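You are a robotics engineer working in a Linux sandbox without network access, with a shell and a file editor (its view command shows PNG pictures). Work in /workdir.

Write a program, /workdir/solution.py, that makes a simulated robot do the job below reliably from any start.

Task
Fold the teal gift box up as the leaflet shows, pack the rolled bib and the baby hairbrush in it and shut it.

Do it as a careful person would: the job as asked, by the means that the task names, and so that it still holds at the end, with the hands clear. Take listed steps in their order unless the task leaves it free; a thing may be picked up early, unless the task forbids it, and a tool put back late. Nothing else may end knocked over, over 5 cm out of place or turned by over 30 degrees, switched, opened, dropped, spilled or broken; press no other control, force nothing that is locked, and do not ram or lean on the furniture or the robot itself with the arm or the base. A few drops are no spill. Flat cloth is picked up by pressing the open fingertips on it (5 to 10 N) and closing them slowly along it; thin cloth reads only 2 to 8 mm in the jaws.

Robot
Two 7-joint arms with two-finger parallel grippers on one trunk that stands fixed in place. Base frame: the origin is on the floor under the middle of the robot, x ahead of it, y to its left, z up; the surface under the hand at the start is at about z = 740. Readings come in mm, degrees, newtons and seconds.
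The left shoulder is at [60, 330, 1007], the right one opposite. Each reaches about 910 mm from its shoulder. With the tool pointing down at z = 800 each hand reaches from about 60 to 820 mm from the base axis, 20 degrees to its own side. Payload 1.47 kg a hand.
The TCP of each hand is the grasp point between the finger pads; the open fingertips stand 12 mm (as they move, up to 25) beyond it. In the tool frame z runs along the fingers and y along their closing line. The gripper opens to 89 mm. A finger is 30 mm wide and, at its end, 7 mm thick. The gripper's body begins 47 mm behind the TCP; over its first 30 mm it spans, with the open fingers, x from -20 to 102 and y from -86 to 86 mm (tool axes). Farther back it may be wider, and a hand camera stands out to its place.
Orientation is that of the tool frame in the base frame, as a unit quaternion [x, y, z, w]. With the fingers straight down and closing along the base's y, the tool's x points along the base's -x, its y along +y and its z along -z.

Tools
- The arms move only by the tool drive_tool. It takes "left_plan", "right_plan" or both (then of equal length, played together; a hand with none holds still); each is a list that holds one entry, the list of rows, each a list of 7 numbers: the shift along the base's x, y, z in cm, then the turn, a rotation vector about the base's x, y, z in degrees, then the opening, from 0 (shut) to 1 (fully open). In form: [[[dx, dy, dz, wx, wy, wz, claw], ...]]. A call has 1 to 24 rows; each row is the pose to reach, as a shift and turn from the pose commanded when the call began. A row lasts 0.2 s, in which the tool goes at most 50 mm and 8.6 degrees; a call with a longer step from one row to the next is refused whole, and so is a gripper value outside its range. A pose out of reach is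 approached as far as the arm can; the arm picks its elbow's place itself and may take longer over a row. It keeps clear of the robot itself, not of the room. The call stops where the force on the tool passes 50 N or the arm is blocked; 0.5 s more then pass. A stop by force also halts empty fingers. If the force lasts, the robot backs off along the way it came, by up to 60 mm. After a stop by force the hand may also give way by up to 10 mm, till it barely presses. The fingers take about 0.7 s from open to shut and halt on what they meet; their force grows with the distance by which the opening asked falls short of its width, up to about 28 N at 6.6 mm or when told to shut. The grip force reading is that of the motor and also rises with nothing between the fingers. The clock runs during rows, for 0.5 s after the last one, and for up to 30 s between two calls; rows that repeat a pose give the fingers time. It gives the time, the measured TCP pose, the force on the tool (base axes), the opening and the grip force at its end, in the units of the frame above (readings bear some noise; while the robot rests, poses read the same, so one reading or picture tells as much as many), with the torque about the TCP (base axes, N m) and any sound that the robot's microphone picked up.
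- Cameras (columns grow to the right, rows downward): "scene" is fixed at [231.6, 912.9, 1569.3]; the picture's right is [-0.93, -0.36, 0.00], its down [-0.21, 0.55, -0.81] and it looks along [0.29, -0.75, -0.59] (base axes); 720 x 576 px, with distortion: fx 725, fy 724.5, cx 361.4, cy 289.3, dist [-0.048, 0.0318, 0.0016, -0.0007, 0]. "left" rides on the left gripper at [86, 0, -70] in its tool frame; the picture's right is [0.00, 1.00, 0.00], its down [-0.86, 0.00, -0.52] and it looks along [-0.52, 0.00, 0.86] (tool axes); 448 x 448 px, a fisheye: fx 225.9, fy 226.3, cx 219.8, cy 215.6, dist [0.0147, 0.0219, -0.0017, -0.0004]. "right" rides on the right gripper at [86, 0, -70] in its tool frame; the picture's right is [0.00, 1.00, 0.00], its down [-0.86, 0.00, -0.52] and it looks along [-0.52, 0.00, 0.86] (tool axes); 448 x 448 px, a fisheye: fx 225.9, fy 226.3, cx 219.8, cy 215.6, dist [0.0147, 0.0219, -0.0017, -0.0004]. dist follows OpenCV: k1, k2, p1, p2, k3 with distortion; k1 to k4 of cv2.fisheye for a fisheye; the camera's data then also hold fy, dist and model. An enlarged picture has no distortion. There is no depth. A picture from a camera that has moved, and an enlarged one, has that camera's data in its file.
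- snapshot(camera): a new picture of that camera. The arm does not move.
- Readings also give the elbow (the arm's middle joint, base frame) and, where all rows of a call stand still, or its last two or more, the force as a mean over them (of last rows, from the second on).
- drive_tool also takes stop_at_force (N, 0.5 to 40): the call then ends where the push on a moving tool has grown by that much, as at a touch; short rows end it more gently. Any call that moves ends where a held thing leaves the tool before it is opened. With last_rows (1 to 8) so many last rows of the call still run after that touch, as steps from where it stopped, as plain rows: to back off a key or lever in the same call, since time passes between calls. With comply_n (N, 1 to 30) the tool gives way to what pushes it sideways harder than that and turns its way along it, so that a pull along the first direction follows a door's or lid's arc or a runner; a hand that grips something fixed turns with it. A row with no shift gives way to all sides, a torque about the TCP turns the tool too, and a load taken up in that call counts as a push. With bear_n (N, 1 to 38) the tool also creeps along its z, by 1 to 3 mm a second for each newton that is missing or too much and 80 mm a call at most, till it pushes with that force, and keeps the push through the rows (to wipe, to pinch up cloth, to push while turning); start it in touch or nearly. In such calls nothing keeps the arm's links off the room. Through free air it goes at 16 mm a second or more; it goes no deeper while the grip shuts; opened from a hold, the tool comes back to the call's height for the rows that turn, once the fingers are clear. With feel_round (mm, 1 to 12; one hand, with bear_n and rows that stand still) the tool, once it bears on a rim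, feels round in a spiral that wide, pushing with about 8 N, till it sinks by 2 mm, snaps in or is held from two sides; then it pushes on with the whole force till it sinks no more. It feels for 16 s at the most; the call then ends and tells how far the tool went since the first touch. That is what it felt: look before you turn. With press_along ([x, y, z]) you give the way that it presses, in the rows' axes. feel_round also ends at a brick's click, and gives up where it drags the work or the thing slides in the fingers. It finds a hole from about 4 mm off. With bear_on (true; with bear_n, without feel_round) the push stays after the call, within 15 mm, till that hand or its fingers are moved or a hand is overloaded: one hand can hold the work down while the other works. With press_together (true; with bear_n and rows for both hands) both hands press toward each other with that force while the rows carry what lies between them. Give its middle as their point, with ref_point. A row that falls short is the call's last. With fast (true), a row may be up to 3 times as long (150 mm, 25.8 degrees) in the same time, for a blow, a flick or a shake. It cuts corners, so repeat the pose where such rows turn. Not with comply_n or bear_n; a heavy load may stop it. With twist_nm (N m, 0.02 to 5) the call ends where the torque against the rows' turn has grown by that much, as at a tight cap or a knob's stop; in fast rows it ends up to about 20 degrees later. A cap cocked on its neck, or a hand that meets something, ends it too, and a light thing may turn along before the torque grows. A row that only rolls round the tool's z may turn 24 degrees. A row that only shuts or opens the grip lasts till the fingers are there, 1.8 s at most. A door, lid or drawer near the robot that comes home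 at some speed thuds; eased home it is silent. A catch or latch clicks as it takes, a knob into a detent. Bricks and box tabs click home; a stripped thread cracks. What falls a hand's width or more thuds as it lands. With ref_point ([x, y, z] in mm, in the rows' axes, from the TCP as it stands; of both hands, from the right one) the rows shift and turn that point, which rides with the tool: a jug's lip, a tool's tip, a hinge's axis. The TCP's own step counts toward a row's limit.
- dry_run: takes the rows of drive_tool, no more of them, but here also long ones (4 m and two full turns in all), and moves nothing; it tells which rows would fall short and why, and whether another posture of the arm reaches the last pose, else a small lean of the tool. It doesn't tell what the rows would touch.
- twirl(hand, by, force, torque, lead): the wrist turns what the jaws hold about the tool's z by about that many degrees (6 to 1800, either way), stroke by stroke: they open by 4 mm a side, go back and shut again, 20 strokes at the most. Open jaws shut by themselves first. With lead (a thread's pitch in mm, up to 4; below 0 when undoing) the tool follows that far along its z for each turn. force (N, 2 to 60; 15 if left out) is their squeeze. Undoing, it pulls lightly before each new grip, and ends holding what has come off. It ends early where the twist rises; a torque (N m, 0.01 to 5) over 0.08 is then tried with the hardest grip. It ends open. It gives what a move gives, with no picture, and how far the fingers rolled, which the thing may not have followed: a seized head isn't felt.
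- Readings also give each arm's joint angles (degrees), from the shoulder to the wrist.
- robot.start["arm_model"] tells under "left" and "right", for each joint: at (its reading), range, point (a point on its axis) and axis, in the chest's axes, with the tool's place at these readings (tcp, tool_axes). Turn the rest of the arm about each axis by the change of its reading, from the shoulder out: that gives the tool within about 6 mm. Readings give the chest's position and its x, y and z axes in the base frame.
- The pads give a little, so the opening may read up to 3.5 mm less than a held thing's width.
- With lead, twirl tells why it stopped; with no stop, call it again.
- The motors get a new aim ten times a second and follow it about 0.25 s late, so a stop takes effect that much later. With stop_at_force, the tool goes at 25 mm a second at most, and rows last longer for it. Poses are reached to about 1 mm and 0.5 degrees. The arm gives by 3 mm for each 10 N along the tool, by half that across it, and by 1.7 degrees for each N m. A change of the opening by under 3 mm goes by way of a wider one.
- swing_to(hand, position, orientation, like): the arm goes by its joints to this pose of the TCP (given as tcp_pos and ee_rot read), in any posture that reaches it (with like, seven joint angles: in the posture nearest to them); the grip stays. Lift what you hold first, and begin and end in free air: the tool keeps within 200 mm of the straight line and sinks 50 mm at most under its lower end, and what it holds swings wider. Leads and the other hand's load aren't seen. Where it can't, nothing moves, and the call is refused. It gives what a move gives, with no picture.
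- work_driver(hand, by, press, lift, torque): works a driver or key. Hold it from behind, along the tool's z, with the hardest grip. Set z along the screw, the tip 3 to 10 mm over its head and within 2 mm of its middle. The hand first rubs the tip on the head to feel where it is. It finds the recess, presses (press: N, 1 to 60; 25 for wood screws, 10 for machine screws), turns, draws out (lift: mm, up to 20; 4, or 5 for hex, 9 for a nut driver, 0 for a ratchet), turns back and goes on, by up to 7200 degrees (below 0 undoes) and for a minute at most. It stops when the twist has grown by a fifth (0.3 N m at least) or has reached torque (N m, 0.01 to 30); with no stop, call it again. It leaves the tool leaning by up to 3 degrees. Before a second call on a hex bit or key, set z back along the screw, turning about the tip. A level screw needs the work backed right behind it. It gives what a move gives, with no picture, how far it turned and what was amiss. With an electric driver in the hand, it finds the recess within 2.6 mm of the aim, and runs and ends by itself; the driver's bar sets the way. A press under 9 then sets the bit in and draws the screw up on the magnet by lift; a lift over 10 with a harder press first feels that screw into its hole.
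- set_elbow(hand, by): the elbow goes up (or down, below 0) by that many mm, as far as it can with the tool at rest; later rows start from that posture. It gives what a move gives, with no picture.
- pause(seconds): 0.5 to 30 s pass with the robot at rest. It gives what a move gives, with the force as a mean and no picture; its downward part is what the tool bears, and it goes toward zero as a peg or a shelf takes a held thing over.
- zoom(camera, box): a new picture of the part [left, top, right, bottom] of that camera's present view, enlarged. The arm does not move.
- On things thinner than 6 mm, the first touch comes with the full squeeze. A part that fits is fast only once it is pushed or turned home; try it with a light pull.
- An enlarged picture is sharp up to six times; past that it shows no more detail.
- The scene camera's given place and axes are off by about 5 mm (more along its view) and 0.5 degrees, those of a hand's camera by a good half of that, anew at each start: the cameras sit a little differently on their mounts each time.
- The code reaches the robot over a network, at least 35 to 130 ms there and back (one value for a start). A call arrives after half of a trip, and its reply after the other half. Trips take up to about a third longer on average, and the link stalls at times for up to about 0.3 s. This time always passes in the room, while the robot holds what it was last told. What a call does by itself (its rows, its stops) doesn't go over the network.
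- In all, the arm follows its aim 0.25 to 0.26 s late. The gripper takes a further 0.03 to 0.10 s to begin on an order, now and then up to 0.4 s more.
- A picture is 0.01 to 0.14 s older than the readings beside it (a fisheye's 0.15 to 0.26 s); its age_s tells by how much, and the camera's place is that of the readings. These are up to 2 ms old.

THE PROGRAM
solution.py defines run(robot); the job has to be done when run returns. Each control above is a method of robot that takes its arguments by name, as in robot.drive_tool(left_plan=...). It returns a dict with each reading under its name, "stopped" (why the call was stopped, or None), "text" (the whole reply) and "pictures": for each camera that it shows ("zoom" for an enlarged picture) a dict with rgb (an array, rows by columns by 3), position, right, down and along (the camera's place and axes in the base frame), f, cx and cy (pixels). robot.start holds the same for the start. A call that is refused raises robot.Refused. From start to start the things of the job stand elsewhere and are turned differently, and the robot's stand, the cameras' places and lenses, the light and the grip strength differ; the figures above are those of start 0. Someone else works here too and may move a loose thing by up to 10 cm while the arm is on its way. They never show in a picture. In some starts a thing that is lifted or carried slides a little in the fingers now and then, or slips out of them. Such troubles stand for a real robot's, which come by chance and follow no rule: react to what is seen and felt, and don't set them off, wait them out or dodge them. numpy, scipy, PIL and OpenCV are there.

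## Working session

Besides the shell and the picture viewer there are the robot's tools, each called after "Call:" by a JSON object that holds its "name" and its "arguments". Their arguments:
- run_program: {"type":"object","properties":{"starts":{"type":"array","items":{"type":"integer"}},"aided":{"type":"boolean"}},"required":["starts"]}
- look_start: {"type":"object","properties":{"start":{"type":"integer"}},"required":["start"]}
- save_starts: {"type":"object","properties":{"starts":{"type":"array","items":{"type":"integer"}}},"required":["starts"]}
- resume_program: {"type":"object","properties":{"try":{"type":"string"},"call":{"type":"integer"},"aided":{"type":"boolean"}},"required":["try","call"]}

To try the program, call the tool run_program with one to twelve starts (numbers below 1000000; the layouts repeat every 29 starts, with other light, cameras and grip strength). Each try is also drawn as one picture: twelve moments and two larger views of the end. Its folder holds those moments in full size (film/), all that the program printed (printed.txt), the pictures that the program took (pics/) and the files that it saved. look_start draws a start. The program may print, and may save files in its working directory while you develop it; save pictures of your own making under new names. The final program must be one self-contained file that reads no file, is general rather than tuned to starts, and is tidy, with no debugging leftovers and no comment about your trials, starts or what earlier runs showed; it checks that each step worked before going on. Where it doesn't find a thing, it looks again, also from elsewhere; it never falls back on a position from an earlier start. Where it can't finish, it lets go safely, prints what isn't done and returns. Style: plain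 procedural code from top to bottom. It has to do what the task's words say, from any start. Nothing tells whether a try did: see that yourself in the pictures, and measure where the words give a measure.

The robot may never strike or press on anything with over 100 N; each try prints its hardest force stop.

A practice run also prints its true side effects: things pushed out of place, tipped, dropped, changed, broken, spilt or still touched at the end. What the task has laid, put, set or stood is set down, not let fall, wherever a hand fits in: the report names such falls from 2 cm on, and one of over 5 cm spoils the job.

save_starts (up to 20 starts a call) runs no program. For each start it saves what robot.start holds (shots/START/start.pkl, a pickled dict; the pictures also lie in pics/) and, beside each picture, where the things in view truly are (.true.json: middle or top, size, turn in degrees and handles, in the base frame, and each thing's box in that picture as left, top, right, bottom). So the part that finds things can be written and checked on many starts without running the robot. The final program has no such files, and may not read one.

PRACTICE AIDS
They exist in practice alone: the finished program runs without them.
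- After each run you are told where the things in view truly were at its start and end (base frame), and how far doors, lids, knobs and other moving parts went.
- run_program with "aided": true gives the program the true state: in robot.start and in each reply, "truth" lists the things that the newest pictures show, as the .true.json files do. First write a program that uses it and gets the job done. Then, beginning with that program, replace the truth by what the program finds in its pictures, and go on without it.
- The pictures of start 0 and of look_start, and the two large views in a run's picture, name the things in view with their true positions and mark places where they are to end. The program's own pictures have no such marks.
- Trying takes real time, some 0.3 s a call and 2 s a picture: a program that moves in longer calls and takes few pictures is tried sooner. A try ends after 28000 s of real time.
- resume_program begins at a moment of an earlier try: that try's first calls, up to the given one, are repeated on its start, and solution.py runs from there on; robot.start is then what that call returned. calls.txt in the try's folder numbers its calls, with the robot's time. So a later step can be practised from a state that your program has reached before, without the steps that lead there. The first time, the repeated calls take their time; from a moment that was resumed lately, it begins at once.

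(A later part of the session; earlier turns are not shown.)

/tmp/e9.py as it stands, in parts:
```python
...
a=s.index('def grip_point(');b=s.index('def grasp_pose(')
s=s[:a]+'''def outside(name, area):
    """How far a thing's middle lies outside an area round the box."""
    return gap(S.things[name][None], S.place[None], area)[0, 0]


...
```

Call:
{"name": "run_program", "arguments": {"starts": [45,119,212,303,425,517,644,752,862,986]}}

```text
start 45: the program ran to its end; ended at 675 s after 349 calls; force stops 0; side effects: none; picture: runs/086_start45/film.png
truly, at the start (base frame, mm): teal gift box middle [584.0, -109.0, 741.0], turned 17.0 degrees; rolled bib middle [791.0, 212.0, 753.0], turned 178.0 degrees; teal gift box inside top [583.0, -107.0, 743.0], turned 17.0 degrees; baby hairbrush middle [691.0, -426.0, 752.0], turned -1.0 degrees; teal gift box left front ear middle [495.0, -242.0, 741.0], turned to -0.0 degrees (shut 90.0, open 0.0); teal gift box inner wall middle [631.0, -264.0, 741.0], turned to -0.0 degrees (shut 90.0, open 0.0); teal gift box wall top middle [622.0, -236.0, 741.0], turned to -0.0 degrees (shut 90.0, open 0.0); teal gift box front wall middle [613.0, -208.0, 741.0], turned to -0.0 degrees (shut 90.0, open 0.0); teal gift box left side middle [466.0, -144.0, 741.0], turned to 0.0 degrees (shut 90.0, open 0.0); thumb nut middle [525.0, -610.0, 748.0], turned 90.0 degrees; teal gift box left back ear middle [436.0, -46.0, 741.0], turned to 0.0 degrees (shut 90.0, open 0.0); thumb nut middle [525.0, -672.0, 748.0], turned 90.0 degrees; teal gift box right front ear middle [731.0, -171.0, 741.0], turned to -0.0 degrees (shut 90.0, open 0.0); plain roller middle [680.0, -619.0, 760.0], turned -90.0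 degrees
truly, at the end (base frame, mm): teal gift box middle [573.0, -110.0, 741.0], turned 6.0 degrees; teal gift box wall top middle [581.0, -184.0, 795.0], turned to 90.0 degrees (shut 90.0, open 0.0); teal gift box lid middle [572.0, -104.0, 795.0], turned to 92.0 degrees (shut 90.0, open 0.0); teal gift box lid flap middle [580.0, -176.0, 772.0], turned to 87.0 degrees (shut 90.0, open 0.0); teal gift box inner wall middle [580.0, -180.0, 768.0], turned to 90.0 degrees (shut 90.0, open 0.0); teal gift box front wall middle [581.0, -187.0, 768.0], turned to 89.5 degrees (shut 90.0, open 0.0); teal gift box right front ear middle [648.0, -176.0, 768.0], turned to 89.6 degrees (shut 90.0, open 0.0); teal gift box left side middle [477.0, -120.0, 768.0], turned to 89.3 degrees (shut 90.0, open 0.0); teal gift box back wall middle [565.0, -33.0, 768.0], turned to 87.9 degrees (shut 90.0, open 0.0); teal gift box right side middle [669.0, -100.0, 768.0], turned to 89.3 degrees (shut 90.0, open 0.0)
truly, parts that move: teal gift box left front ear turns from 90 (shut) to 0 (open) degrees: -0 at the start, -20.1 to 143.8 on the way, 89.6 at the end; teal gift box inner wall turns from 90 (shut) to 0 (open) degrees: -0 at the start, -0 to 107.5 on the way, 90 at the end; teal gift box wall top turns from 90 (shut) to 0 (open) degrees: -0 at the start, -0.1 to 154.5 on the way, 90 at the end; teal gift box front wall turns from 90 (shut) to 0 (open) degrees: -0 at the start, -0 to 90.5 on the way, 89.5 at the end; teal gift box left side turns from 90 (shut) to 0 (open) degrees: 0 at the start, 0 to 143.5 on the way, 89.3 at the end; teal gift box left back ear turns from 90 (shut) to 0 (open) degrees: 0 at the start, -20.1 to 159.6 on the way, 92 at the end; teal gift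 box right front ear turns from 90 (shut) to 0 (open) degrees: -0 at the start, -12.2 to 140.6 on the way, 89.6 at the end; teal gift box lid flap turns from 90 (shut) to 0 (open) degrees: 0 at the start, -0.1 to 110.7 on the way, 87 at the end
The box is folded, packed and shut.

start 119: the program ran to its end; ended at 629 s after 335 calls; force stops 0; side effects: none; picture: runs/086_start119/film.png
truly, at the start (base frame, mm): teal gift box middle [564.0, 56.0, 741.0], turned 178.0 degrees; rolled bib middle [491.0, 310.0, 753.0], turned 27.0 degrees; teal gift box inside top [564.0, 54.0, 743.0], turned 178.0 degrees; baby hairbrush middle [577.0, -348.0, 752.0], turned 0.0 degrees; teal gift box right lid wing middle [445.0, -145.0, 741.0], turned to 0.0 degrees (shut 90.0, open 0.0); teal gift box right front ear middle [445.0, 163.0, 741.0], turned to -0.0 degrees (shut 90.0, open 0.0); teal gift box lid flap middle [554.0, -239.0, 741.0], turned to 0.0 degrees (shut 90.0, open 0.0); teal gift box lid middle [557.0, -146.0, 741.0], turned to 0.0 degrees (shut 90.0, open 0.0); teal gift box right back ear middle [438.0, -42.0, 741.0], turned to 0.0 degrees (shut 90.0, open 0.0); teal gift box right side middle [441.0, 60.0, 741.0], turned to 0.0 degrees (shut 90.0, open 0.0); teal gift box wall top middle [569.0, 189.0, 741.0], turned to -0.0 degrees (shut 90.0, open 0.0); teal gift box front wall middle [568.0, 159.0, 741.0], turned to -0.0 degrees (shut 90.0, open 0.0); teal gift box inner wall middle [570.0, 218.0, 741.0], turned to -0.0 degrees (shut 90.0, open 0.0); teal gift box back wall middle [561.0, -48.0, 741.0], turned to -0.0 degrees (shut 90.0, open 0.0); teal gift box left lid wing middle [669.0, -153.0, 741.0], turned to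 0.0 degrees (shut 90.0, open 0.0); teal gift box left front ear middle [691.0, 153.0, 741.0], turned to -0.0 degrees (shut 90.0, open 0.0)
truly, at the end (base frame, mm): teal gift box wall top middle [570.0, 131.0, 795.0], turned to 89.3 degrees (shut 90.0, open 0.0); teal gift box lid middle [566.0, 50.0, 795.0], turned to 92.1 degrees (shut 90.0, open 0.0); teal gift box lid flap middle [569.0, 123.0, 773.0], turned to 87.1 degrees (shut 90.0, open 0.0); teal gift box inner wall middle [569.0, 127.0, 769.0], turned to 90.6 degrees (shut 90.0, open 0.0); teal gift box front wall middle [570.0, 134.0, 768.0], turned to 89.5 degrees (shut 90.0, open 0.0); teal gift box right lid wing middle [474.0, 57.0, 774.0], turned to 90.0 degrees (shut 90.0, open 0.0); teal gift box right side middle [470.0, 61.0, 768.0], turned to 89.3 degrees (shut 90.0, open 0.0); teal gift box back wall middle [563.0, -20.0, 768.0], turned to 87.8 degrees (shut 90.0, open 0.0); teal gift box left side middle [663.0, 53.0, 768.0], turned to 89.3 degrees (shut 90.0, open 0.0); leaflet middle [875.0, 50.0, 873.0], turned -94.0 degrees
truly, parts that move: teal gift box right lid wing turns from 90 (shut) to 0 (open) degrees: 0 at the start, 0 to 157.6 on the way, 90 at the end; teal gift box right front ear turns from 90 (shut) to 0 (open) degrees: -0 at the start, -14 to 141.3 on the way, 89.6 at the end; teal gift box lid flap turns from 90 (shut) to 0 (open) degrees: 0 at the start, 0 to 111 on the way, 87.1 at the end; teal gift box lid turns from 90 (shut) to 0 (open) degrees: 0 at the start, -2.4 to 92.1 on the way, 92.1 at the end; teal gift box right back ear turns from 90 (shut) to 0 (open) degrees: 0 at the start, -14 to 165.1 on the way, 91.2 at the end; teal gift box right side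 turns from 90 (shut) to 0 (open) degrees: 0 at the start, 0 to 141.4 on the way, 89.3 at the end; teal gift box wall top turns from 90 (shut) to 0 (open) degrees: -0 at the start, -0 to 154.3 on the way, 89.3 at the end; teal gift box front wall turns from 90 (shut) to 0 (open) degrees: -0 at the start, -0 to 90.5 on the way, 89.5 at the end
The box is folded, packed and shut.

start 212: the program ran to its end; ended at 669 s after 359 calls; force stops 0; side effects: none; picture: runs/086_start212/film.png
truly, at the start (base frame, mm): teal gift box middle [488.0, 12.0, 741.0], turned -31.0 degrees; rolled bib middle [486.0, 377.0, 753.0], turned 50.0 degrees; teal gift box inside top [489.0, 14.0, 743.0], turned -31.0 degrees; baby hairbrush middle [561.0, -344.0, 752.0], turned 84.0 degrees; teal gift box inner wall middle [404.0, -127.0, 741.0], turned to -0.0 degrees (shut 90.0, open 0.0); teal gift box wall top middle [419.0, -101.0, 741.0], turned to -0.0 degrees (shut 90.0, open 0.0); teal gift box front wall middle [434.0, -76.0, 741.0], turned to -0.0 degrees (shut 90.0, open 0.0); teal gift box right front ear middle [540.0, -139.0, 741.0], turned to -0.0 degrees (shut 90.0, open 0.0); teal gift box left back ear middle [436.0, 164.0, 741.0], turned to 0.0 degrees (shut 90.0, open 0.0); teal gift box left lid wing middle [498.0, 245.0, 741.0], turned to 0.0 degrees (shut 90.0, open 0.0); teal gift box left side middle [383.0, 76.0, 741.0], turned to 0.0 degrees (shut 90.0, open 0.0); teal gift box left front ear middle [330.0, -12.0, 741.0], turned to -0.0 degrees (shut 90.0, open 0.0); teal gift box right side middle [593.0, -51.0, 741.0], turned to 0.0 degrees (shut 90.0, open 0.0); teal gift box back wall middle [541.0, 101.0, 741.0], turned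 to -0.0 degrees (shut 90.0, open 0.0); teal gift box lid middle [592.0, 185.0, 741.0], turned to 0.0 degrees (shut 90.0, open 0.0); teal gift box lid flap middle [641.0, 264.0, 741.0], turned to 0.0 degrees (shut 90.0, open 0.0)
truly, at the end (base frame, mm): teal gift box wall top middle [501.0, -108.0, 795.0], turned to 88.7 degrees (shut 90.0, open 0.0); teal gift box lid middle [504.0, -28.0, 794.0], turned to 92.5 degrees (shut 90.0, open 0.0); teal gift box lid flap middle [502.0, -100.0, 772.0], turned to 87.0 degrees (shut 90.0, open 0.0); teal gift box inner wall middle [501.0, -105.0, 769.0], turned to 90.8 degrees (shut 90.0, open 0.0); teal gift box front wall middle [501.0, -112.0, 768.0], turned to 89.5 degrees (shut 90.0, open 0.0); teal gift box left lid wing middle [412.0, -28.0, 774.0], turned to 90.3 degrees (shut 90.0, open 0.0); teal gift box back wall middle [507.0, 43.0, 768.0], turned to 87.8 degrees (shut 90.0, open 0.0); teal gift box right side middle [601.0, -38.0, 768.0], turned to 89.3 degrees (shut 90.0, open 0.0); teal gift box left side middle [407.0, -31.0, 768.0], turned to 89.3 degrees (shut 90.0, open 0.0); teal gift box left back ear middle [439.0, 40.0, 768.0], turned to 91.0 degrees (shut 90.0, open 0.0); leaflet middle [847.0, -4.0, 873.0], turned -94.0 degrees; plain roller middle [580.0, -468.0, 760.0], turned -90.0 degrees; thumb nut middle [425.0, -460.0, 748.0], turned 90.0 degrees
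truly, parts that move: teal gift box inner wall turns from 90 (shut) to 0 (open) degrees: -0 at the start, -0 to 108 on the way, 90.8 at the end; teal gift box wall top turns from 90 (shut) to 0 (open) degrees: -0 at the start, -0.1 to 151.6 on the way, 88.7 at the end; teal gift box front wall turns from 90 (shut) to 0 (open) degrees: -0 at the start, -0 to 90.5 on the way, 89.5 at the end; teal gift box right front ear turns from 90 (shut) to 0 (open) degrees: -0 at the start, -11.9 to 141.5 on the way, 89.6 at the end; teal gift box left back ear turns from 90 (shut) to 0 (open) degrees: 0 at the start, -13.6 to 163.9 on the way, 91 at the end; teal gift box left lid wing turns from 90 (shut) to 0 (open) degrees: 0 at the start, 0 to 161.4 on the way, 90.3 at the end; teal gift box left side turns from 90 (shut) to 0 (open) degrees: 0 at the start, 0 to 141.2 on the way, 89.3 at the end; teal gift box left front ear turns from 90 (shut) to 0 (open) degrees: -0 at the start, -13.7 to 143.7 on the way, 89.6 at the end
The box is folded, packed and shut.

start 303: the program ran to its end; ended at 645 s after 348 calls; force stops 0; side effects: none; picture: runs/086_start303/film.png
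truly, at the start (base frame, mm): teal gift box middle [569.0, -77.0, 741.0], turned -17.0 degrees; rolled bib middle [581.0, 314.0, 753.0], turned 176.0 degrees; teal gift box inside top [570.0, -75.0, 743.0], turned -17.0 degrees; baby hairbrush middle [574.0, -344.0, 752.0], turned -14.0 degrees; teal gift box left lid wing middle [521.0, 152.0, 741.0], turned to 0.0 degrees (shut 90.0, open 0.0); teal gift box left back ear middle [481.0, 57.0, 741.0], turned to 0.0 degrees (shut 90.0, open 0.0); teal gift box left front ear middle [422.0, -139.0, 741.0], turned to -0.0 degrees (shut 90.0, open 0.0); teal gift box inner wall middle [522.0, -232.0, 741.0], turned to -0.0 degrees (shut 90.0, open 0.0); teal gift box wall top middle [531.0, -204.0, 741.0], turned to -0.0 degrees (shut 90.0, open 0.0); teal gift box front wall middle [540.0, -176.0, 741.0], turned to -0.0 degrees (shut 90.0, open 0.0); teal gift box lid middle [627.0, 116.0, 741.0], turned to 0.0 degrees (shut 90.0, open 0.0); teal gift box left side middle [451.0, -41.0, 741.0], turned to 0.0 degrees (shut 90.0, open 0.0); teal gift box back wall middle [599.0, 22.0, 741.0], turned to -0.0 degrees (shut 90.0, open 0.0); teal gift box lid flap middle [654.0, 205.0, 741.0], turned to 0.0 degrees (shut 90.0, open 0.0); teal gift box right front ear middle [657.0, -210.0, 741.0], turned to -0.0 degrees (shut 90.0, open 0.0); teal gift box right lid wing middle [736.0, 87.0, 741.0], turned to 0.0 degrees (shut 90.0, open 0.0)
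truly, at the end (base frame, mm): teal gift box wall top middle [562.0, -150.0, 795.0], turned to 89.9 degrees (shut 90.0, open 0.0); teal gift box lid middle [569.0, -70.0, 794.0], turned to 92.5 degrees (shut 90.0, open 0.0); teal gift box lid flap middle [562.0, -142.0, 771.0], turned to 86.6 degrees (shut 90.0, open 0.0); teal gift box inner wall middle [562.0, -147.0, 768.0], turned to 90.0 degrees (shut 90.0, open 0.0); teal gift box front wall middle [561.0, -154.0, 768.0], turned to 89.5 degrees (shut 90.0, open 0.0); teal gift box left lid wing middle [477.0, -65.0, 774.0], turned to 90.9 degrees (shut 90.0, open 0.0); teal gift box left side middle [472.0, -69.0, 768.0], turned to 89.3 degrees (shut 90.0, open 0.0); teal gift box right side middle [664.0, -86.0, 768.0], turned to 89.3 degrees (shut 90.0, open 0.0); teal gift box back wall middle [575.0, 0.0, 768.0], turned to 87.9 degrees (shut 90.0, open 0.0); leaflet middle [878.0, -114.0, 873.0], turned -107.0 degrees
truly, parts that move: teal gift box left lid wing turns from 90 (shut) to 0 (open) degrees: 0 at the start, 0 to 158.9 on the way, 90.9 at the end; teal gift box left back ear turns from 90 (shut) to 0 (open) degrees: 0 at the start, -17.6 to 161.2 on the way, 91.8 at the end; teal gift box left front ear turns from 90 (shut) to 0 (open) degrees: -0 at the start, -17.7 to 143.5 on the way, 89.6 at the end; teal gift box inner wall turns from 90 (shut) to 0 (open) degrees: -0 at the start, -0 to 107.4 on the way, 90 at the end; teal gift box wall top turns from 90 (shut) to 0 (open) degrees: -0 at the start, -0.1 to 153.9 on the way, 89.9 at the end; teal gift box front wall turns from 90 (shut) to 0 (open) degrees: -0 at the start, -0 to 90.5 on the way, 89.5 at the end; teal gift box lid turns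 from 90 (shut) to 0 (open) degrees: 0 at the start, -4 to 92.5 on the way, 92.5 at the end; teal gift box left side turns from 90 (shut) to 0 (open) degrees: 0 at the start, 0 to 142.6 on the way, 89.3 at the end
The box is folded, packed and shut.

start 425: the program ran to its end; ended at 691 s after 357 calls; force stops 0; side effects: none; picture: runs/086_start425/film.png
truly, at the start (base frame, mm): teal gift box middle [567.0, -27.0, 741.0], turned -10.0 degrees; rolled bib middle [596.0, 435.0, 753.0], turned 48.0 degrees; teal gift box inside top [567.0, -25.0, 743.0], turned -10.0 degrees; baby hairbrush middle [515.0, -302.0, 752.0], turned -86.0 degrees; teal gift box left lid wing middle [494.0, 195.0, 741.0], turned to 0.0 degrees (shut 90.0, open 0.0); teal gift box left back ear middle [465.0, 96.0, 741.0], turned to 0.0 degrees (shut 90.0, open 0.0); teal gift box lid middle [604.0, 171.0, 741.0], turned to 0.0 degrees (shut 90.0, open 0.0); teal gift box lid flap middle [620.0, 263.0, 741.0], turned to 0.0 degrees (shut 90.0, open 0.0); teal gift box back wall middle [586.0, 75.0, 741.0], turned to -0.0 degrees (shut 90.0, open 0.0); teal gift box left front ear middle [428.0, -105.0, 741.0], turned to -0.0 degrees (shut 90.0, open 0.0); teal gift box inner wall middle [538.0, -187.0, 741.0], turned to -0.0 degrees (shut 90.0, open 0.0); teal gift box wall top middle [543.0, -158.0, 741.0], turned to -0.0 degrees (shut 90.0, open 0.0); teal gift box front wall middle [548.0, -128.0, 741.0], turned to -0.0 degrees (shut 90.0, open 0.0); teal gift box left side middle [446.0, -5.0, 741.0], turned to 0.0 degrees (shut 90.0, open 0.0); teal gift box right lid wing middle [715.0, 154.0, 741.0], turned to 0.0 degrees (shut 90.0, open 0.0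); teal gift box right back ear middle [707.0, 52.0, 741.0], turned to 0.0 degrees (shut 90.0, open 0.0)
truly, at the end (base frame, mm): teal gift box middle [565.0, -4.0, 741.0], turned -5.0 degrees; teal gift box wall top middle [559.0, -77.0, 795.0], turned to 90.1 degrees (shut 90.0, open 0.0); teal gift box lid middle [566.0, 3.0, 794.0], turned to 91.9 degrees (shut 90.0, open 0.0); teal gift box lid flap middle [560.0, -69.0, 772.0], turned to 87.0 degrees (shut 90.0, open 0.0); teal gift box inner wall middle [560.0, -74.0, 768.0], turned to 90.0 degrees (shut 90.0, open 0.0); teal gift box front wall middle [559.0, -80.0, 768.0], turned to 89.5 degrees (shut 90.0, open 0.0); teal gift box left lid wing middle [474.0, 7.0, 774.0], turned to 90.4 degrees (shut 90.0, open 0.0); teal gift box right side middle [662.0, -12.0, 768.0], turned to 89.3 degrees (shut 90.0, open 0.0); teal gift box left side middle [469.0, 4.0, 768.0], turned to 89.3 degrees (shut 90.0, open 0.0); teal gift box back wall middle [571.0, 73.0, 768.0], turned to 88.2 degrees (shut 90.0, open 0.0); leaflet middle [876.0, -17.0, 873.0], turned -81.0 degrees; plain roller middle [630.0, -418.0, 760.0], turned -90.0 degrees; thumb nut middle [475.0, -410.0, 748.0], turned 90.0 degrees
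truly, parts that move: teal gift box left lid wing turns from 90 (shut) to 0 (open) degrees: 0 at the start, 0 to 159.8 on the way, 90.4 at the end; teal gift box left back ear turns from 90 (shut) to 0 (open) degrees: 0 at the start, -20.5 to 163.1 on the way, 94 at the end; teal gift box lid turns from 90 (shut) to 0 (open) degrees: 0 at the start, -3.6 to 91.9 on the way, 91.9 at the end; teal gift box lid flap turns from 90 (shut) to 0 (open) degrees: 0 at the start, -0.1 to 107.1 on the way, 87 at the end; teal gift box back wall turns from 90 (shut) to 0 (open) degrees: -0 at the start, -0.1 to 90.6 on the way, 88.2 at the end; teal gift box left front ear turns from 90 (shut) to 0 (open) degrees: -0 at the start, -20.6 to 143 on the way, 89.6 at the end; teal gift box inner wall turns from 90 (shut) to 0 (open) degrees: -0 at the start, -0.5 to 107.8 on the way, 90 at the end; teal gift box wall top turns from 90 (shut) to 0 (open) degrees: -0 at the start, -0.1 to 155.6 on the way, 90.1 at the end
The box is folded, packed and shut.

start 517: the program ran to its end; ended at 651 s after 348 calls; force stops 0; side effects: none; picture: runs/086_start517/film.png
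truly, at the start (base frame, mm): teal gift box middle [585.0, 66.0, 741.0], turned 175.0 degrees; rolled bib middle [810.0, 319.0, 753.0], turned -159.0 degrees; teal gift box inside top [585.0, 64.0, 743.0], turned 175.0 degrees; baby hairbrush middle [634.0, -402.0, 752.0], turned -105.0 degrees; teal gift box lid middle [566.0, -134.0, 741.0], turned to 0.0 degrees (shut 90.0, open 0.0); teal gift box lid flap middle [558.0, -228.0, 741.0], turned to 0.0 degrees (shut 90.0, open 0.0); teal gift box right lid wing middle [454.0, -127.0, 741.0], turned to 0.0 degrees (shut 90.0, open 0.0); teal gift box left lid wing middle [678.0, -148.0, 741.0], turned to 0.0 degrees (shut 90.0, open 0.0); teal gift box back wall middle [575.0, -37.0, 741.0], turned to -0.0 degrees (shut 90.0, open 0.0); teal gift box right back ear middle [453.0, -25.0, 741.0], turned to 0.0 degrees (shut 90.0, open 0.0); teal gift box left back ear middle [698.0, -48.0, 741.0], turned to 0.0 degrees (shut 90.0, open 0.0); teal gift box right front ear middle [472.0, 179.0, 741.0], turned to -0.0 degrees (shut 90.0, open 0.0); teal gift box right side middle [462.0, 77.0, 741.0], turned to 0.0 degrees (shut 90.0, open 0.0); teal gift box left side middle [708.0, 55.0, 741.0], turned to 0.0 degrees (shut 90.0, open 0.0); teal gift box wall top middle [597.0, 199.0, 741.0], turned to -0.0 degrees (shut 90.0, open 0.0); teal gift box inner wall middle [600.0, 228.0, 741.0], turned to -0.0 degrees (shut 90.0, open 0.0)
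truly, at the end (base frame, mm): teal gift box wall top middle [569.0, 142.0, 795.0], turned to 88.5 degrees (shut 90.0, open 0.0); teal gift box lid middle [564.0, 62.0, 795.0], turned to 92.2 degrees (shut 90.0, open 0.0); teal gift box lid flap middle [569.0, 134.0, 773.0], turned to 86.8 degrees (shut 90.0, open 0.0); teal gift box inner wall middle [569.0, 139.0, 769.0], turned to 91.3 degrees (shut 90.0, open 0.0); teal gift box front wall middle [569.0, 146.0, 768.0], turned to 89.5 degrees (shut 90.0, open 0.0); teal gift box right lid wing middle [472.0, 71.0, 774.0], turned to 89.9 degrees (shut 90.0, open 0.0); teal gift box right side middle [468.0, 75.0, 768.0], turned to 89.3 degrees (shut 90.0, open 0.0); teal gift box back wall middle [560.0, -9.0, 768.0], turned to 87.7 degrees (shut 90.0, open 0.0); teal gift box left side middle [661.0, 63.0, 768.0], turned to 89.3 degrees (shut 90.0, open 0.0); leaflet middle [957.0, -20.0, 873.0], turned -91.0 degrees
truly, parts that move: teal gift box lid turns from 90 (shut) to 0 (open) degrees: 0 at the start, -5.6 to 92.2 on the way, 92.2 at the end; teal gift box lid flap turns from 90 (shut) to 0 (open) degrees: 0 at the start, -0.1 to 111.2 on the way, 86.8 at the end; teal gift box right lid wing turns from 90 (shut) to 0 (open) degrees: 0 at the start, 0 to 159.1 on the way, 89.9 at the end; teal gift box left lid wing turns from 90 (shut) to 0 (open) degrees: 0 at the start, 0 to 166.2 on the way, 94.7 at the end; teal gift box back wall turns from 90 (shut) to 0 (open) degrees: -0 at the start, -0.1 to 90.6 on the way, 87.7 at the end; teal gift box right back ear turns from 90 (shut) to 0 (open) degrees: 0 at the start, -16.5 to 166.6 on the way, 90.5 at the end; teal gift box left back ear turns from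 90 (shut) to 0 (open) degrees: 0 at the start, -16.1 to 162.2 on the way, 90.4 at the end; teal gift box right front ear turns from 90 (shut) to 0 (open) degrees: -0 at the start, -16.5 to 142.6 on the way, 89.6 at the end
The box is folded, packed and shut.

start 644: the program ran to its end; ended at 660 s after 366 calls; force stops 0; side effects: none; picture: runs/086_start644/film.png
truly, at the start (base frame, mm): teal gift box middle [615.0, -50.0, 741.0], turned 25.0 degrees; rolled bib middle [620.0, 327.0, 753.0], turned -6.0 degrees; teal gift box inside top [614.0, -49.0, 743.0], turned 25.0 degrees; baby hairbrush middle [542.0, -436.0, 752.0], turned 175.0 degrees; teal gift box left front ear middle [548.0, -195.0, 741.0], turned to -0.0 degrees (shut 90.0, open 0.0); teal gift box left side middle [503.0, -103.0, 741.0], turned to 0.0 degrees (shut 90.0, open 0.0); teal gift box wall top middle [672.0, -170.0, 741.0], turned to -0.0 degrees (shut 90.0, open 0.0); teal gift box front wall middle [659.0, -143.0, 741.0], turned to -0.0 degrees (shut 90.0, open 0.0); teal gift box inner wall middle [684.0, -197.0, 741.0], turned to -0.0 degrees (shut 90.0, open 0.0); teal gift box left back ear middle [460.0, -10.0, 741.0], turned to 0.0 degrees (shut 90.0, open 0.0); teal gift box lid flap middle [488.0, 216.0, 741.0], turned to 0.0 degrees (shut 90.0, open 0.0); teal gift box left lid wing middle [426.0, 87.0, 741.0], turned to 0.0 degrees (shut 90.0, open 0.0); teal gift box lid middle [528.0, 132.0, 741.0], turned to 0.0 degrees (shut 90.0, open 0.0); teal gift box back wall middle [570.0, 43.0, 741.0], turned to -0.0 degrees (shut 90.0, open 0.0); teal gift box right front ear middle [770.0, -90.0, 741.0], turned to -0.0 degrees (shut 90.0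, open 0.0); teal gift box right lid wing middle [628.0, 183.0, 741.0], turned to 0.0 degrees (shut 90.0, open 0.0)
truly, at the end (base frame, mm): teal gift box wall top middle [582.0, -150.0, 794.0], turned to 90.9 degrees (shut 90.0, open 0.0); teal gift box lid middle [579.0, -69.0, 794.0], turned to 92.6 degrees (shut 90.0, open 0.0); teal gift box lid flap middle [582.0, -142.0, 771.0], turned to 86.1 degrees (shut 90.0, open 0.0); teal gift box inner wall middle [582.0, -146.0, 768.0], turned to 89.4 degrees (shut 90.0, open 0.0); teal gift box front wall middle [582.0, -153.0, 768.0], turned to 89.5 degrees (shut 90.0, open 0.0); teal gift box left lid wing middle [488.0, -75.0, 774.0], turned to 90.7 degrees (shut 90.0, open 0.0); teal gift box left side middle [483.0, -79.0, 768.0], turned to 89.4 degrees (shut 90.0, open 0.0); teal gift box back wall middle [577.0, 1.0, 768.0], turned to 87.9 degrees (shut 90.0, open 0.0); teal gift box right side middle [676.0, -73.0, 768.0], turned to 89.4 degrees (shut 90.0, open 0.0); leaflet middle [909.0, 41.0, 873.0], turned -92.0 degrees
truly, parts that move: teal gift box left front ear turns from 90 (shut) to 0 (open) degrees: -0 at the start, -12.4 to 139.9 on the way, 89.6 at the end; teal gift box left side turns from 90 (shut) to 0 (open) degrees: 0 at the start, 0 to 140.6 on the way, 89.4 at the end; teal gift box wall top turns from 90 (shut) to 0 (open) degrees: -0 at the start, -0.1 to 150.4 on the way, 90.9 at the end; teal gift box front wall turns from 90 (shut) to 0 (open) degrees: -0 at the start, -0 to 90.5 on the way, 89.5 at the end; teal gift box inner wall turns from 90 (shut) to 0 (open) degrees: -0 at the start, -0 to 107.3 on the way, 89.4 at the end; teal gift box left back ear turns from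 90 (shut) to 0 (open) degrees: 0 at the start, -12.3 to 163.1 on the way, 91.7 at the end; teal gift box lid flap turns from 90 (shut) to 0 (open) degrees: 0 at the start, -0.1 to 112.1 on the way, 86.1 at the end; teal gift box left lid wing turns from 90 (shut) to 0 (open) degrees: 0 at the start, 0 to 162.5 on the way, 90.7 at the end
The box is folded, packed and shut.

start 752: the program ran to its end; ended at 689 s after 371 calls; force stops 0; side effects: none; picture: runs/086_start752/film.png
truly, at the start (base frame, mm): teal gift box middle [597.0, 54.0, 741.0], turned -27.0 degrees; rolled bib middle [492.0, 385.0, 753.0], turned 168.0 degrees; teal gift box inside top [598.0, 55.0, 743.0], turned -27.0 degrees; baby hairbrush middle [696.0, -206.0, 752.0], turned 130.0 degrees; teal gift box inner wall middle [523.0, -91.0, 741.0], turned to -0.0 degrees (shut 90.0, open 0.0); teal gift box wall top middle [536.0, -65.0, 741.0], turned to -0.0 degrees (shut 90.0, open 0.0); teal gift box right front ear middle [660.0, -94.0, 741.0], turned to -0.0 degrees (shut 90.0, open 0.0); teal gift box front wall middle [550.0, -38.0, 741.0], turned to -0.0 degrees (shut 90.0, open 0.0); teal gift box left back ear middle [534.0, 201.0, 741.0], turned to 0.0 degrees (shut 90.0, open 0.0); teal gift box left lid wing middle [590.0, 287.0, 741.0], turned to 0.0 degrees (shut 90.0, open 0.0); teal gift box right side middle [706.0, -3.0, 741.0], turned to 0.0 degrees (shut 90.0, open 0.0); teal gift box left side middle [487.0, 110.0, 741.0], turned to 0.0 degrees (shut 90.0, open 0.0); teal gift box left front ear middle [441.0, 19.0, 741.0], turned to -0.0 degrees (shut 90.0, open 0.0); plain roller middle [630.0, -468.0, 760.0], turned -90.0 degrees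; thumb nut middle [475.0, -460.0, 748.0], turned 90.0 degrees; teal gift box back wall middle [644.0, 146.0, 741.0], turned to -0.0 degrees (shut 90.0, open 0.0)
truly, at the end (base frame, mm): teal gift box middle [562.0, 47.0, 741.0], turned -9.0 degrees; teal gift box wall top middle [550.0, -26.0, 794.0], turned to 90.8 degrees (shut 90.0, open 0.0); teal gift box lid middle [563.0, 54.0, 794.0], turned to 92.7 degrees (shut 90.0, open 0.0); teal gift box lid flap middle [552.0, -18.0, 770.0], turned to 86.5 degrees (shut 90.0, open 0.0); teal gift box inner wall middle [551.0, -22.0, 768.0], turned to 89.0 degrees (shut 90.0, open 0.0); teal gift box front wall middle [550.0, -29.0, 768.0], turned to 89.5 degrees (shut 90.0, open 0.0); teal gift box right side middle [657.0, 32.0, 768.0], turned to 89.4 degrees (shut 90.0, open 0.0); teal gift box left lid wing middle [472.0, 65.0, 773.0], turned to 90.0 degrees (shut 90.0, open 0.0); teal gift box back wall middle [574.0, 123.0, 768.0], turned to 88.0 degrees (shut 90.0, open 0.0); teal gift box left side middle [466.0, 62.0, 768.0], turned to 89.4 degrees (shut 90.0, open 0.0); leaflet middle [913.0, -47.0, 873.0], turned -86.0 degrees
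truly, parts that move: teal gift box inner wall turns from 90 (shut) to 0 (open) degrees: -0 at the start, -0 to 108.1 on the way, 89 at the end; teal gift box wall top turns from 90 (shut) to 0 (open) degrees: -0 at the start, -0.1 to 151.5 on the way, 90.8 at the end; teal gift box right front ear turns from 90 (shut) to 0 (open) degrees: -0 at the start, -11.4 to 141.8 on the way, 89.6 at the end; teal gift box front wall turns from 90 (shut) to 0 (open) degrees: -0 at the start, -0 to 90.5 on the way, 89.5 at the end; teal gift box left back ear turns from 90 (shut) to 0 (open) degrees: 0 at the start, -18.7 to 161.2 on the way, 92.7 at the end; teal gift box left lid wing turns from 90 (shut) to 0 (open) degrees: 0 at the start, 0 to 159.6 on the way, 90 at the end; teal gift box right side turns from 90 (shut) to 0 (open) degrees: 0 at the start, 0 to 140.1 on the way, 89.4 at the end; teal gift box left side turns from 90 (shut) to 0 (open) degrees: 0 at the start, 0 to 143 on the way, 89.4 at the end
The box is folded, packed and shut.

start 862: the program ran to its end; ended at 674 s after 348 calls; force stops 0; side effects: none; picture: runs/086_start862/film.png
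truly, at the start (base frame, mm): teal gift box middle [578.0, -95.0, 741.0], turned -16.0 degrees; rolled bib middle [568.0, 337.0, 753.0], turned 65.0 degrees; teal gift box inside top [579.0, -93.0, 743.0], turned -16.0 degrees; baby hairbrush middle [659.0, -346.0, 752.0], turned 29.0 degrees; teal gift box left back ear middle [488.0, 38.0, 741.0], turned to 0.0 degrees (shut 90.0, open 0.0); teal gift box left lid wing middle [527.0, 133.0, 741.0], turned to 0.0 degrees (shut 90.0, open 0.0); thumb nut middle [475.0, -634.0, 748.0], turned 90.0 degrees; teal gift box left side middle [460.0, -60.0, 741.0], turned to 0.0 degrees (shut 90.0, open 0.0); thumb nut middle [475.0, -572.0, 748.0], turned 90.0 degrees; thumb nut middle [475.0, -696.0, 748.0], turned 90.0 degrees; teal gift box lid middle [634.0, 99.0, 741.0], turned to 0.0 degrees (shut 90.0, open 0.0); teal gift box back wall middle [607.0, 5.0, 741.0], turned to -0.0 degrees (shut 90.0, open 0.0); thumb nut middle [475.0, -510.0, 748.0], turned 90.0 degrees; teal gift box lid flap middle [660.0, 189.0, 741.0], turned to 0.0 degrees (shut 90.0, open 0.0); teal gift box left front ear middle [432.0, -159.0, 741.0], turned to -0.0 degrees (shut 90.0, open 0.0); teal gift box right lid wing middle [743.0, 71.0, 741.0], turned to 0.0 degrees (shut 90.0, open 0.0)
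truly, at the end (base frame, mm): teal gift box middle [575.0, -97.0, 741.0], turned -4.0 degrees; teal gift box wall top middle [570.0, -171.0, 795.0], turned to 90.0 degrees (shut 90.0, open 0.0); teal gift box lid middle [576.0, -90.0, 794.0], turned to 92.5 degrees (shut 90.0, open 0.0); teal gift box lid flap middle [571.0, -163.0, 772.0], turned to 86.5 degrees (shut 90.0, open 0.0); teal gift box inner wall middle [571.0, -167.0, 768.0], turned to 90.0 degrees (shut 90.0, open 0.0); teal gift box front wall middle [570.0, -174.0, 768.0], turned to 89.5 degrees (shut 90.0, open 0.0); teal gift box left lid wing middle [484.0, -87.0, 774.0], turned to 90.5 degrees (shut 90.0, open 0.0); teal gift box left side middle [479.0, -91.0, 768.0], turned to 89.3 degrees (shut 90.0, open 0.0); teal gift box back wall middle [580.0, -20.0, 768.0], turned to 87.8 degrees (shut 90.0, open 0.0); teal gift box right side middle [672.0, -104.0, 768.0], turned to 89.3 degrees (shut 90.0, open 0.0); leaflet middle [893.0, -86.0, 873.0], turned -103.0 degrees; plain roller middle [630.0, -518.0, 760.0], turned -90.0 degrees
truly, parts that move: teal gift box left back ear turns from 90 (shut) to 0 (open) degrees: 0 at the start, -12.4 to 165.7 on the way, 90.7 at the end; teal gift box left lid wing turns from 90 (shut) to 0 (open) degrees: 0 at the start, 0 to 158.6 on the way, 90.5 at the end; teal gift box left side turns from 90 (shut) to 0 (open) degrees: 0 at the start, 0 to 140.6 on the way, 89.3 at the end; teal gift box lid turns from 90 (shut) to 0 (open) degrees: 0 at the start, -9 to 92.5 on the way, 92.5 at the end; teal gift box back wall turns from 90 (shut) to 0 (open) degrees: -0 at the start, -0.1 to 90.6 on the way, 87.8 at the end; teal gift box lid flap turns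 from 90 (shut) to 0 (open) degrees: 0 at the start, 0 to 109.6 on the way, 86.5 at the end; teal gift box left front ear turns from 90 (shut) to 0 (open) degrees: -0 at the start, -12.4 to 143.3 on the way, 89.6 at the end; teal gift box right lid wing turns from 90 (shut) to 0 (open) degrees: 0 at the start, 0 to 164.8 on the way, 94.5 at the end
The box is folded, packed and shut.

start 986: the program ran to its end; ended at 659 s after 358 calls; force stops 0; side effects: none; picture: runs/086_start986/film.png
truly, at the start (base frame, mm): teal gift box middle [609.0, -131.0, 741.0], turned -7.0 degrees; rolled bib middle [717.0, 280.0, 753.0], turned 29.0 degrees; teal gift box inside top [609.0, -130.0, 743.0], turned -7.0 degrees; baby hairbrush middle [629.0, -412.0, 752.0], turned 24.0 degrees; teal gift box left front ear middle [475.0, -218.0, 741.0], turned to -0.0 degrees (shut 90.0, open 0.0); teal gift box left lid wing middle [522.0, 85.0, 741.0], turned to 0.0 degrees (shut 90.0, open 0.0); teal gift box inner wall middle [590.0, -293.0, 741.0], turned to -0.0 degrees (shut 90.0, open 0.0); teal gift box wall top middle [593.0, -264.0, 741.0], turned to -0.0 degrees (shut 90.0, open 0.0); teal gift box front wall middle [597.0, -234.0, 741.0], turned to -0.0 degrees (shut 90.0, open 0.0); teal gift box left back ear middle [499.0, -15.0, 741.0], turned to 0.0 degrees (shut 90.0, open 0.0); teal gift box lid middle [633.0, 68.0, 741.0], turned to 0.0 degrees (shut 90.0, open 0.0); teal gift box left side middle [487.0, -117.0, 741.0], turned to 0.0 degrees (shut 90.0, open 0.0); teal gift box lid flap middle [644.0, 161.0, 741.0], turned to 0.0 degrees (shut 90.0, open 0.0); teal gift box back wall middle [622.0, -29.0, 741.0], turned to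 -0.0 degrees (shut 90.0, open 0.0); teal gift box right front ear middle [719.0, -248.0, 741.0], turned to -0.0 degrees (shut 90.0, open 0.0); thumb nut middle [525.0, -560.0, 748.0], turned 90.0 degrees
truly, at the end (base frame, mm): teal gift box wall top middle [556.0, -203.0, 795.0], turned to 89.7 degrees (shut 90.0, open 0.0); teal gift box lid middle [557.0, -123.0, 794.0], turned to 92.3 degrees (shut 90.0, open 0.0); teal gift box lid flap middle [556.0, -195.0, 772.0], turned to 86.8 degrees (shut 90.0, open 0.0); teal gift box inner wall middle [556.0, -200.0, 768.0], turned to 90.2 degrees (shut 90.0, open 0.0); teal gift box front wall middle [556.0, -206.0, 768.0], turned to 89.5 degrees (shut 90.0, open 0.0); teal gift box left lid wing middle [465.0, -125.0, 774.0], turned to 90.6 degrees (shut 90.0, open 0.0); teal gift box right side middle [653.0, -130.0, 768.0], turned to 89.3 degrees (shut 90.0, open 0.0); teal gift box left side middle [460.0, -129.0, 768.0], turned to 89.3 degrees (shut 90.0, open 0.0); teal gift box back wall middle [557.0, -52.0, 768.0], turned to 87.8 degrees (shut 90.0, open 0.0); leaflet middle [915.0, -131.0, 873.0], turned -100.0 degrees
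truly, parts that move: teal gift box left front ear turns from 90 (shut) to 0 (open) degrees: -0 at the start, -21 to 141.9 on the way, 89.6 at the end; teal gift box left lid wing turns from 90 (shut) to 0 (open) degrees: 0 at the start, 0 to 158.8 on the way, 90.6 at the end; teal gift box inner wall turns from 90 (shut) to 0 (open) degrees: -0 at the start, -0 to 108.1 on the way, 90.2 at the end; teal gift box wall top turns from 90 (shut) to 0 (open) degrees: -0 at the start, -0.1 to 154.3 on the way, 89.7 at the end; teal gift box front wall turns from 90 (shut) to 0 (open) degrees: -0 at the start, -0 to 90.5 on the way, 89.5 at the end; teal gift box left back ear turns from 90 (shut) to 0 (open) degrees: 0 at the start, -21 to 164.5 on the way, 91.2 at the end; teal gift box lid turns from 90 (shut) to 0 (open) degrees: 0 at the start, -3 to 92.3 on the way, 92.3 at the end; teal gift box left side turns from 90 (shut) to 0 (open) degrees: 0 at the start, 0 to 143.8 on the way, 89.3 at the end
The box is folded, packed and shut.
```

```bash
cd /workdir; ls runs/086_start45/film | tr '\n' ' '; ls runs/086_start45/pics/*.png | tail -12 | tr '\n' ' '; for d in runs/086_*; do echo "$d: $(cat $d/printed.txt | tr '\n' '|')"; done; grep -il "thud\|crack" runs/086_*/calls.txt; tail -5 runs/086_start45/calls.txt | cut -c1-200
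cat > /tmp/mont.py <<'E'
import sys,glob
from PIL import Image,ImageDraw
runs=sorted(glob.glob('/workdir/runs/%s_*'%sys.argv[1]),key=lambda d:int(d.split('start')[1]))
idx=[int(a) for a in sys.argv[2].split(',')]
n=len(runs);cols=5 if n>6 else n
rows=(n+cols-1)//cols
W=Image.new('RGB',(cols*300,rows*240*len(idx)))
for i,d in enumerate(runs):
    fs=sorted(glob.glob(d+'/pics/*.png'))
    for j,k in enumerate(idx):
        m=Image.open(fs[k]).convert('RGB').crop((74,40,374,280))
        ImageDraw.Draw(m).text((4,4),d.split('_')[1]+' '+fs[k].split('/')[-1],fill=(255,0,0))
        W.paste(m,(300*(i%cols),240*((i//cols)*len(idx)+j)))
W.save('/workdir/tmp/a.png')
E
python3 /tmp/mont.py 086 -3,-1
```

```text
00_0s.png 01_27s.png 02_65s.png 03_91s.png 04_116s.png 05_167s.png 06_208s.png 07_290s.png 08_365s.png 09_456s.png 10_628s.png 11_675s.png runs/086_start45/pics/336_left.png runs/086_start45/pics/337_right.png runs/086_start45/pics/339_left.png runs/086_start45/pics/340_right.png runs/086_start45/pics/352_left.png runs/086_start45/pics/353_right.png runs/086_start45/pics/356_left.png runs/086_start45/pics/357_right.png runs/086_start45/pics/361_left.png runs/086_start45/pics/365_left.png runs/086_start45/pics/397_left.png runs/086_start45/pics/398_right.png runs/086_start119: The box is folded, packed and shut.|
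runs/086_start212: The box is folded, packed and shut.|
runs/086_start303: The box is folded, packed and shut.|
runs/086_start425: The box is folded, packed and shut.|
runs/086_start45: The box is folded, packed and shut.|
runs/086_start517: The box is folded, packed and shut.|
runs/086_start644: The box is folded, packed and shut.|
runs/086_start752: The box is folded, packed and shut.|
runs/086_start862: The box is folded, packed and shut.|
runs/086_start986: The box is folded, packed and shut.|
345 670.3 s pause
346 672.6 s drive_tool
347 674.8 s drive_tool
348 674.9 s snapshot
349 675.1 s snapshot
```

View /workdir/tmp/a.png

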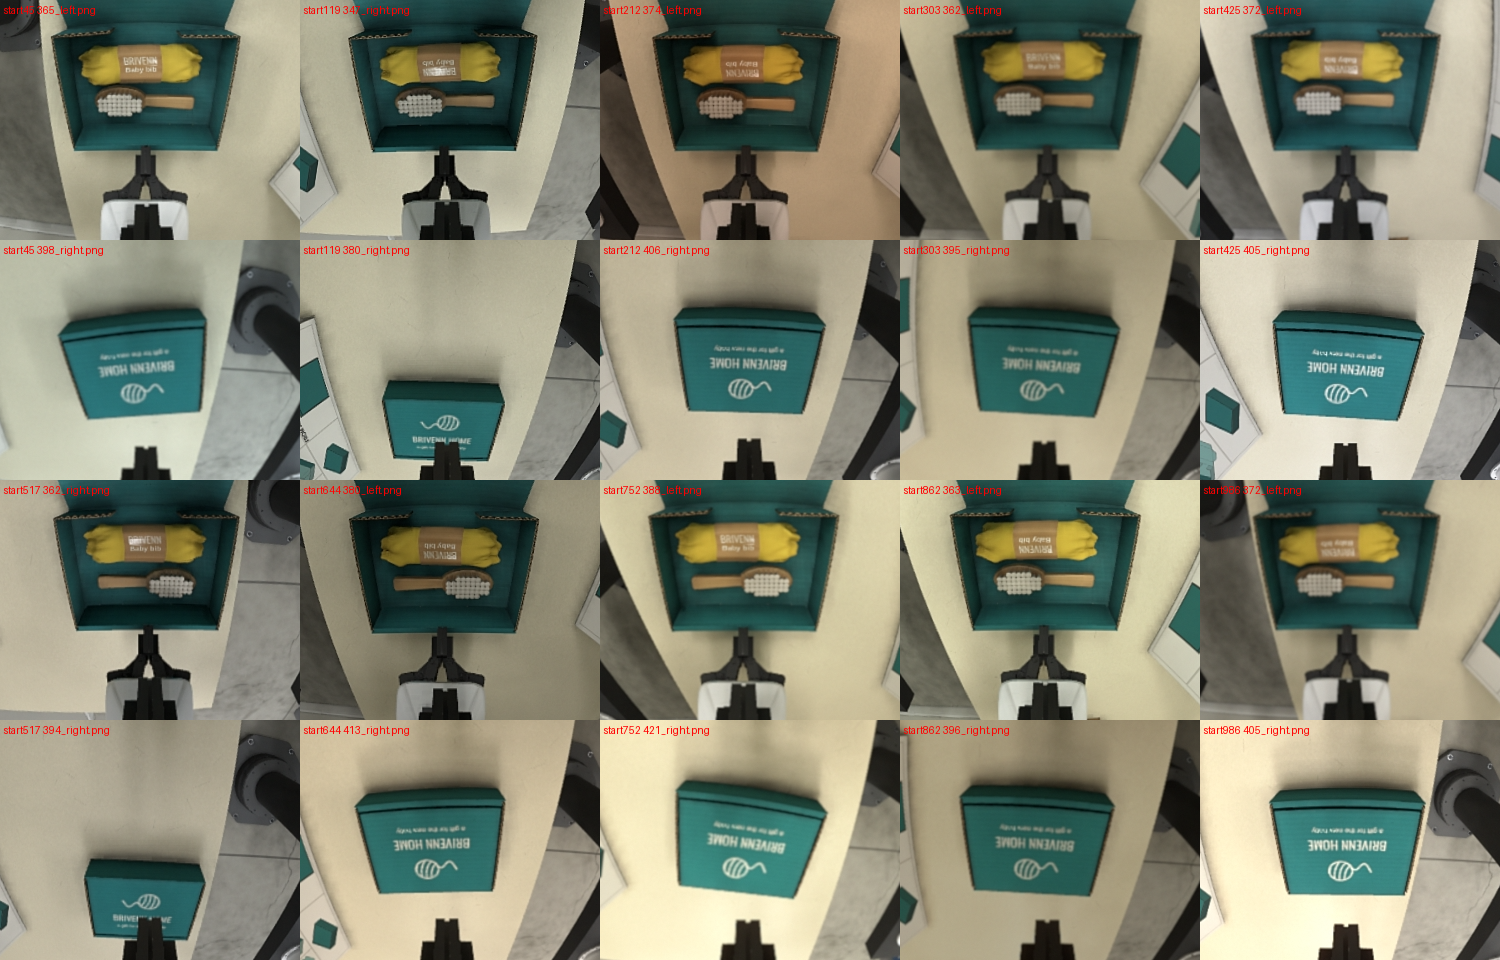

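```bash
cd /workdir; md5sum solution.py
```

```text
f7995851b29e125980b6880eb87d80be  solution.py
```

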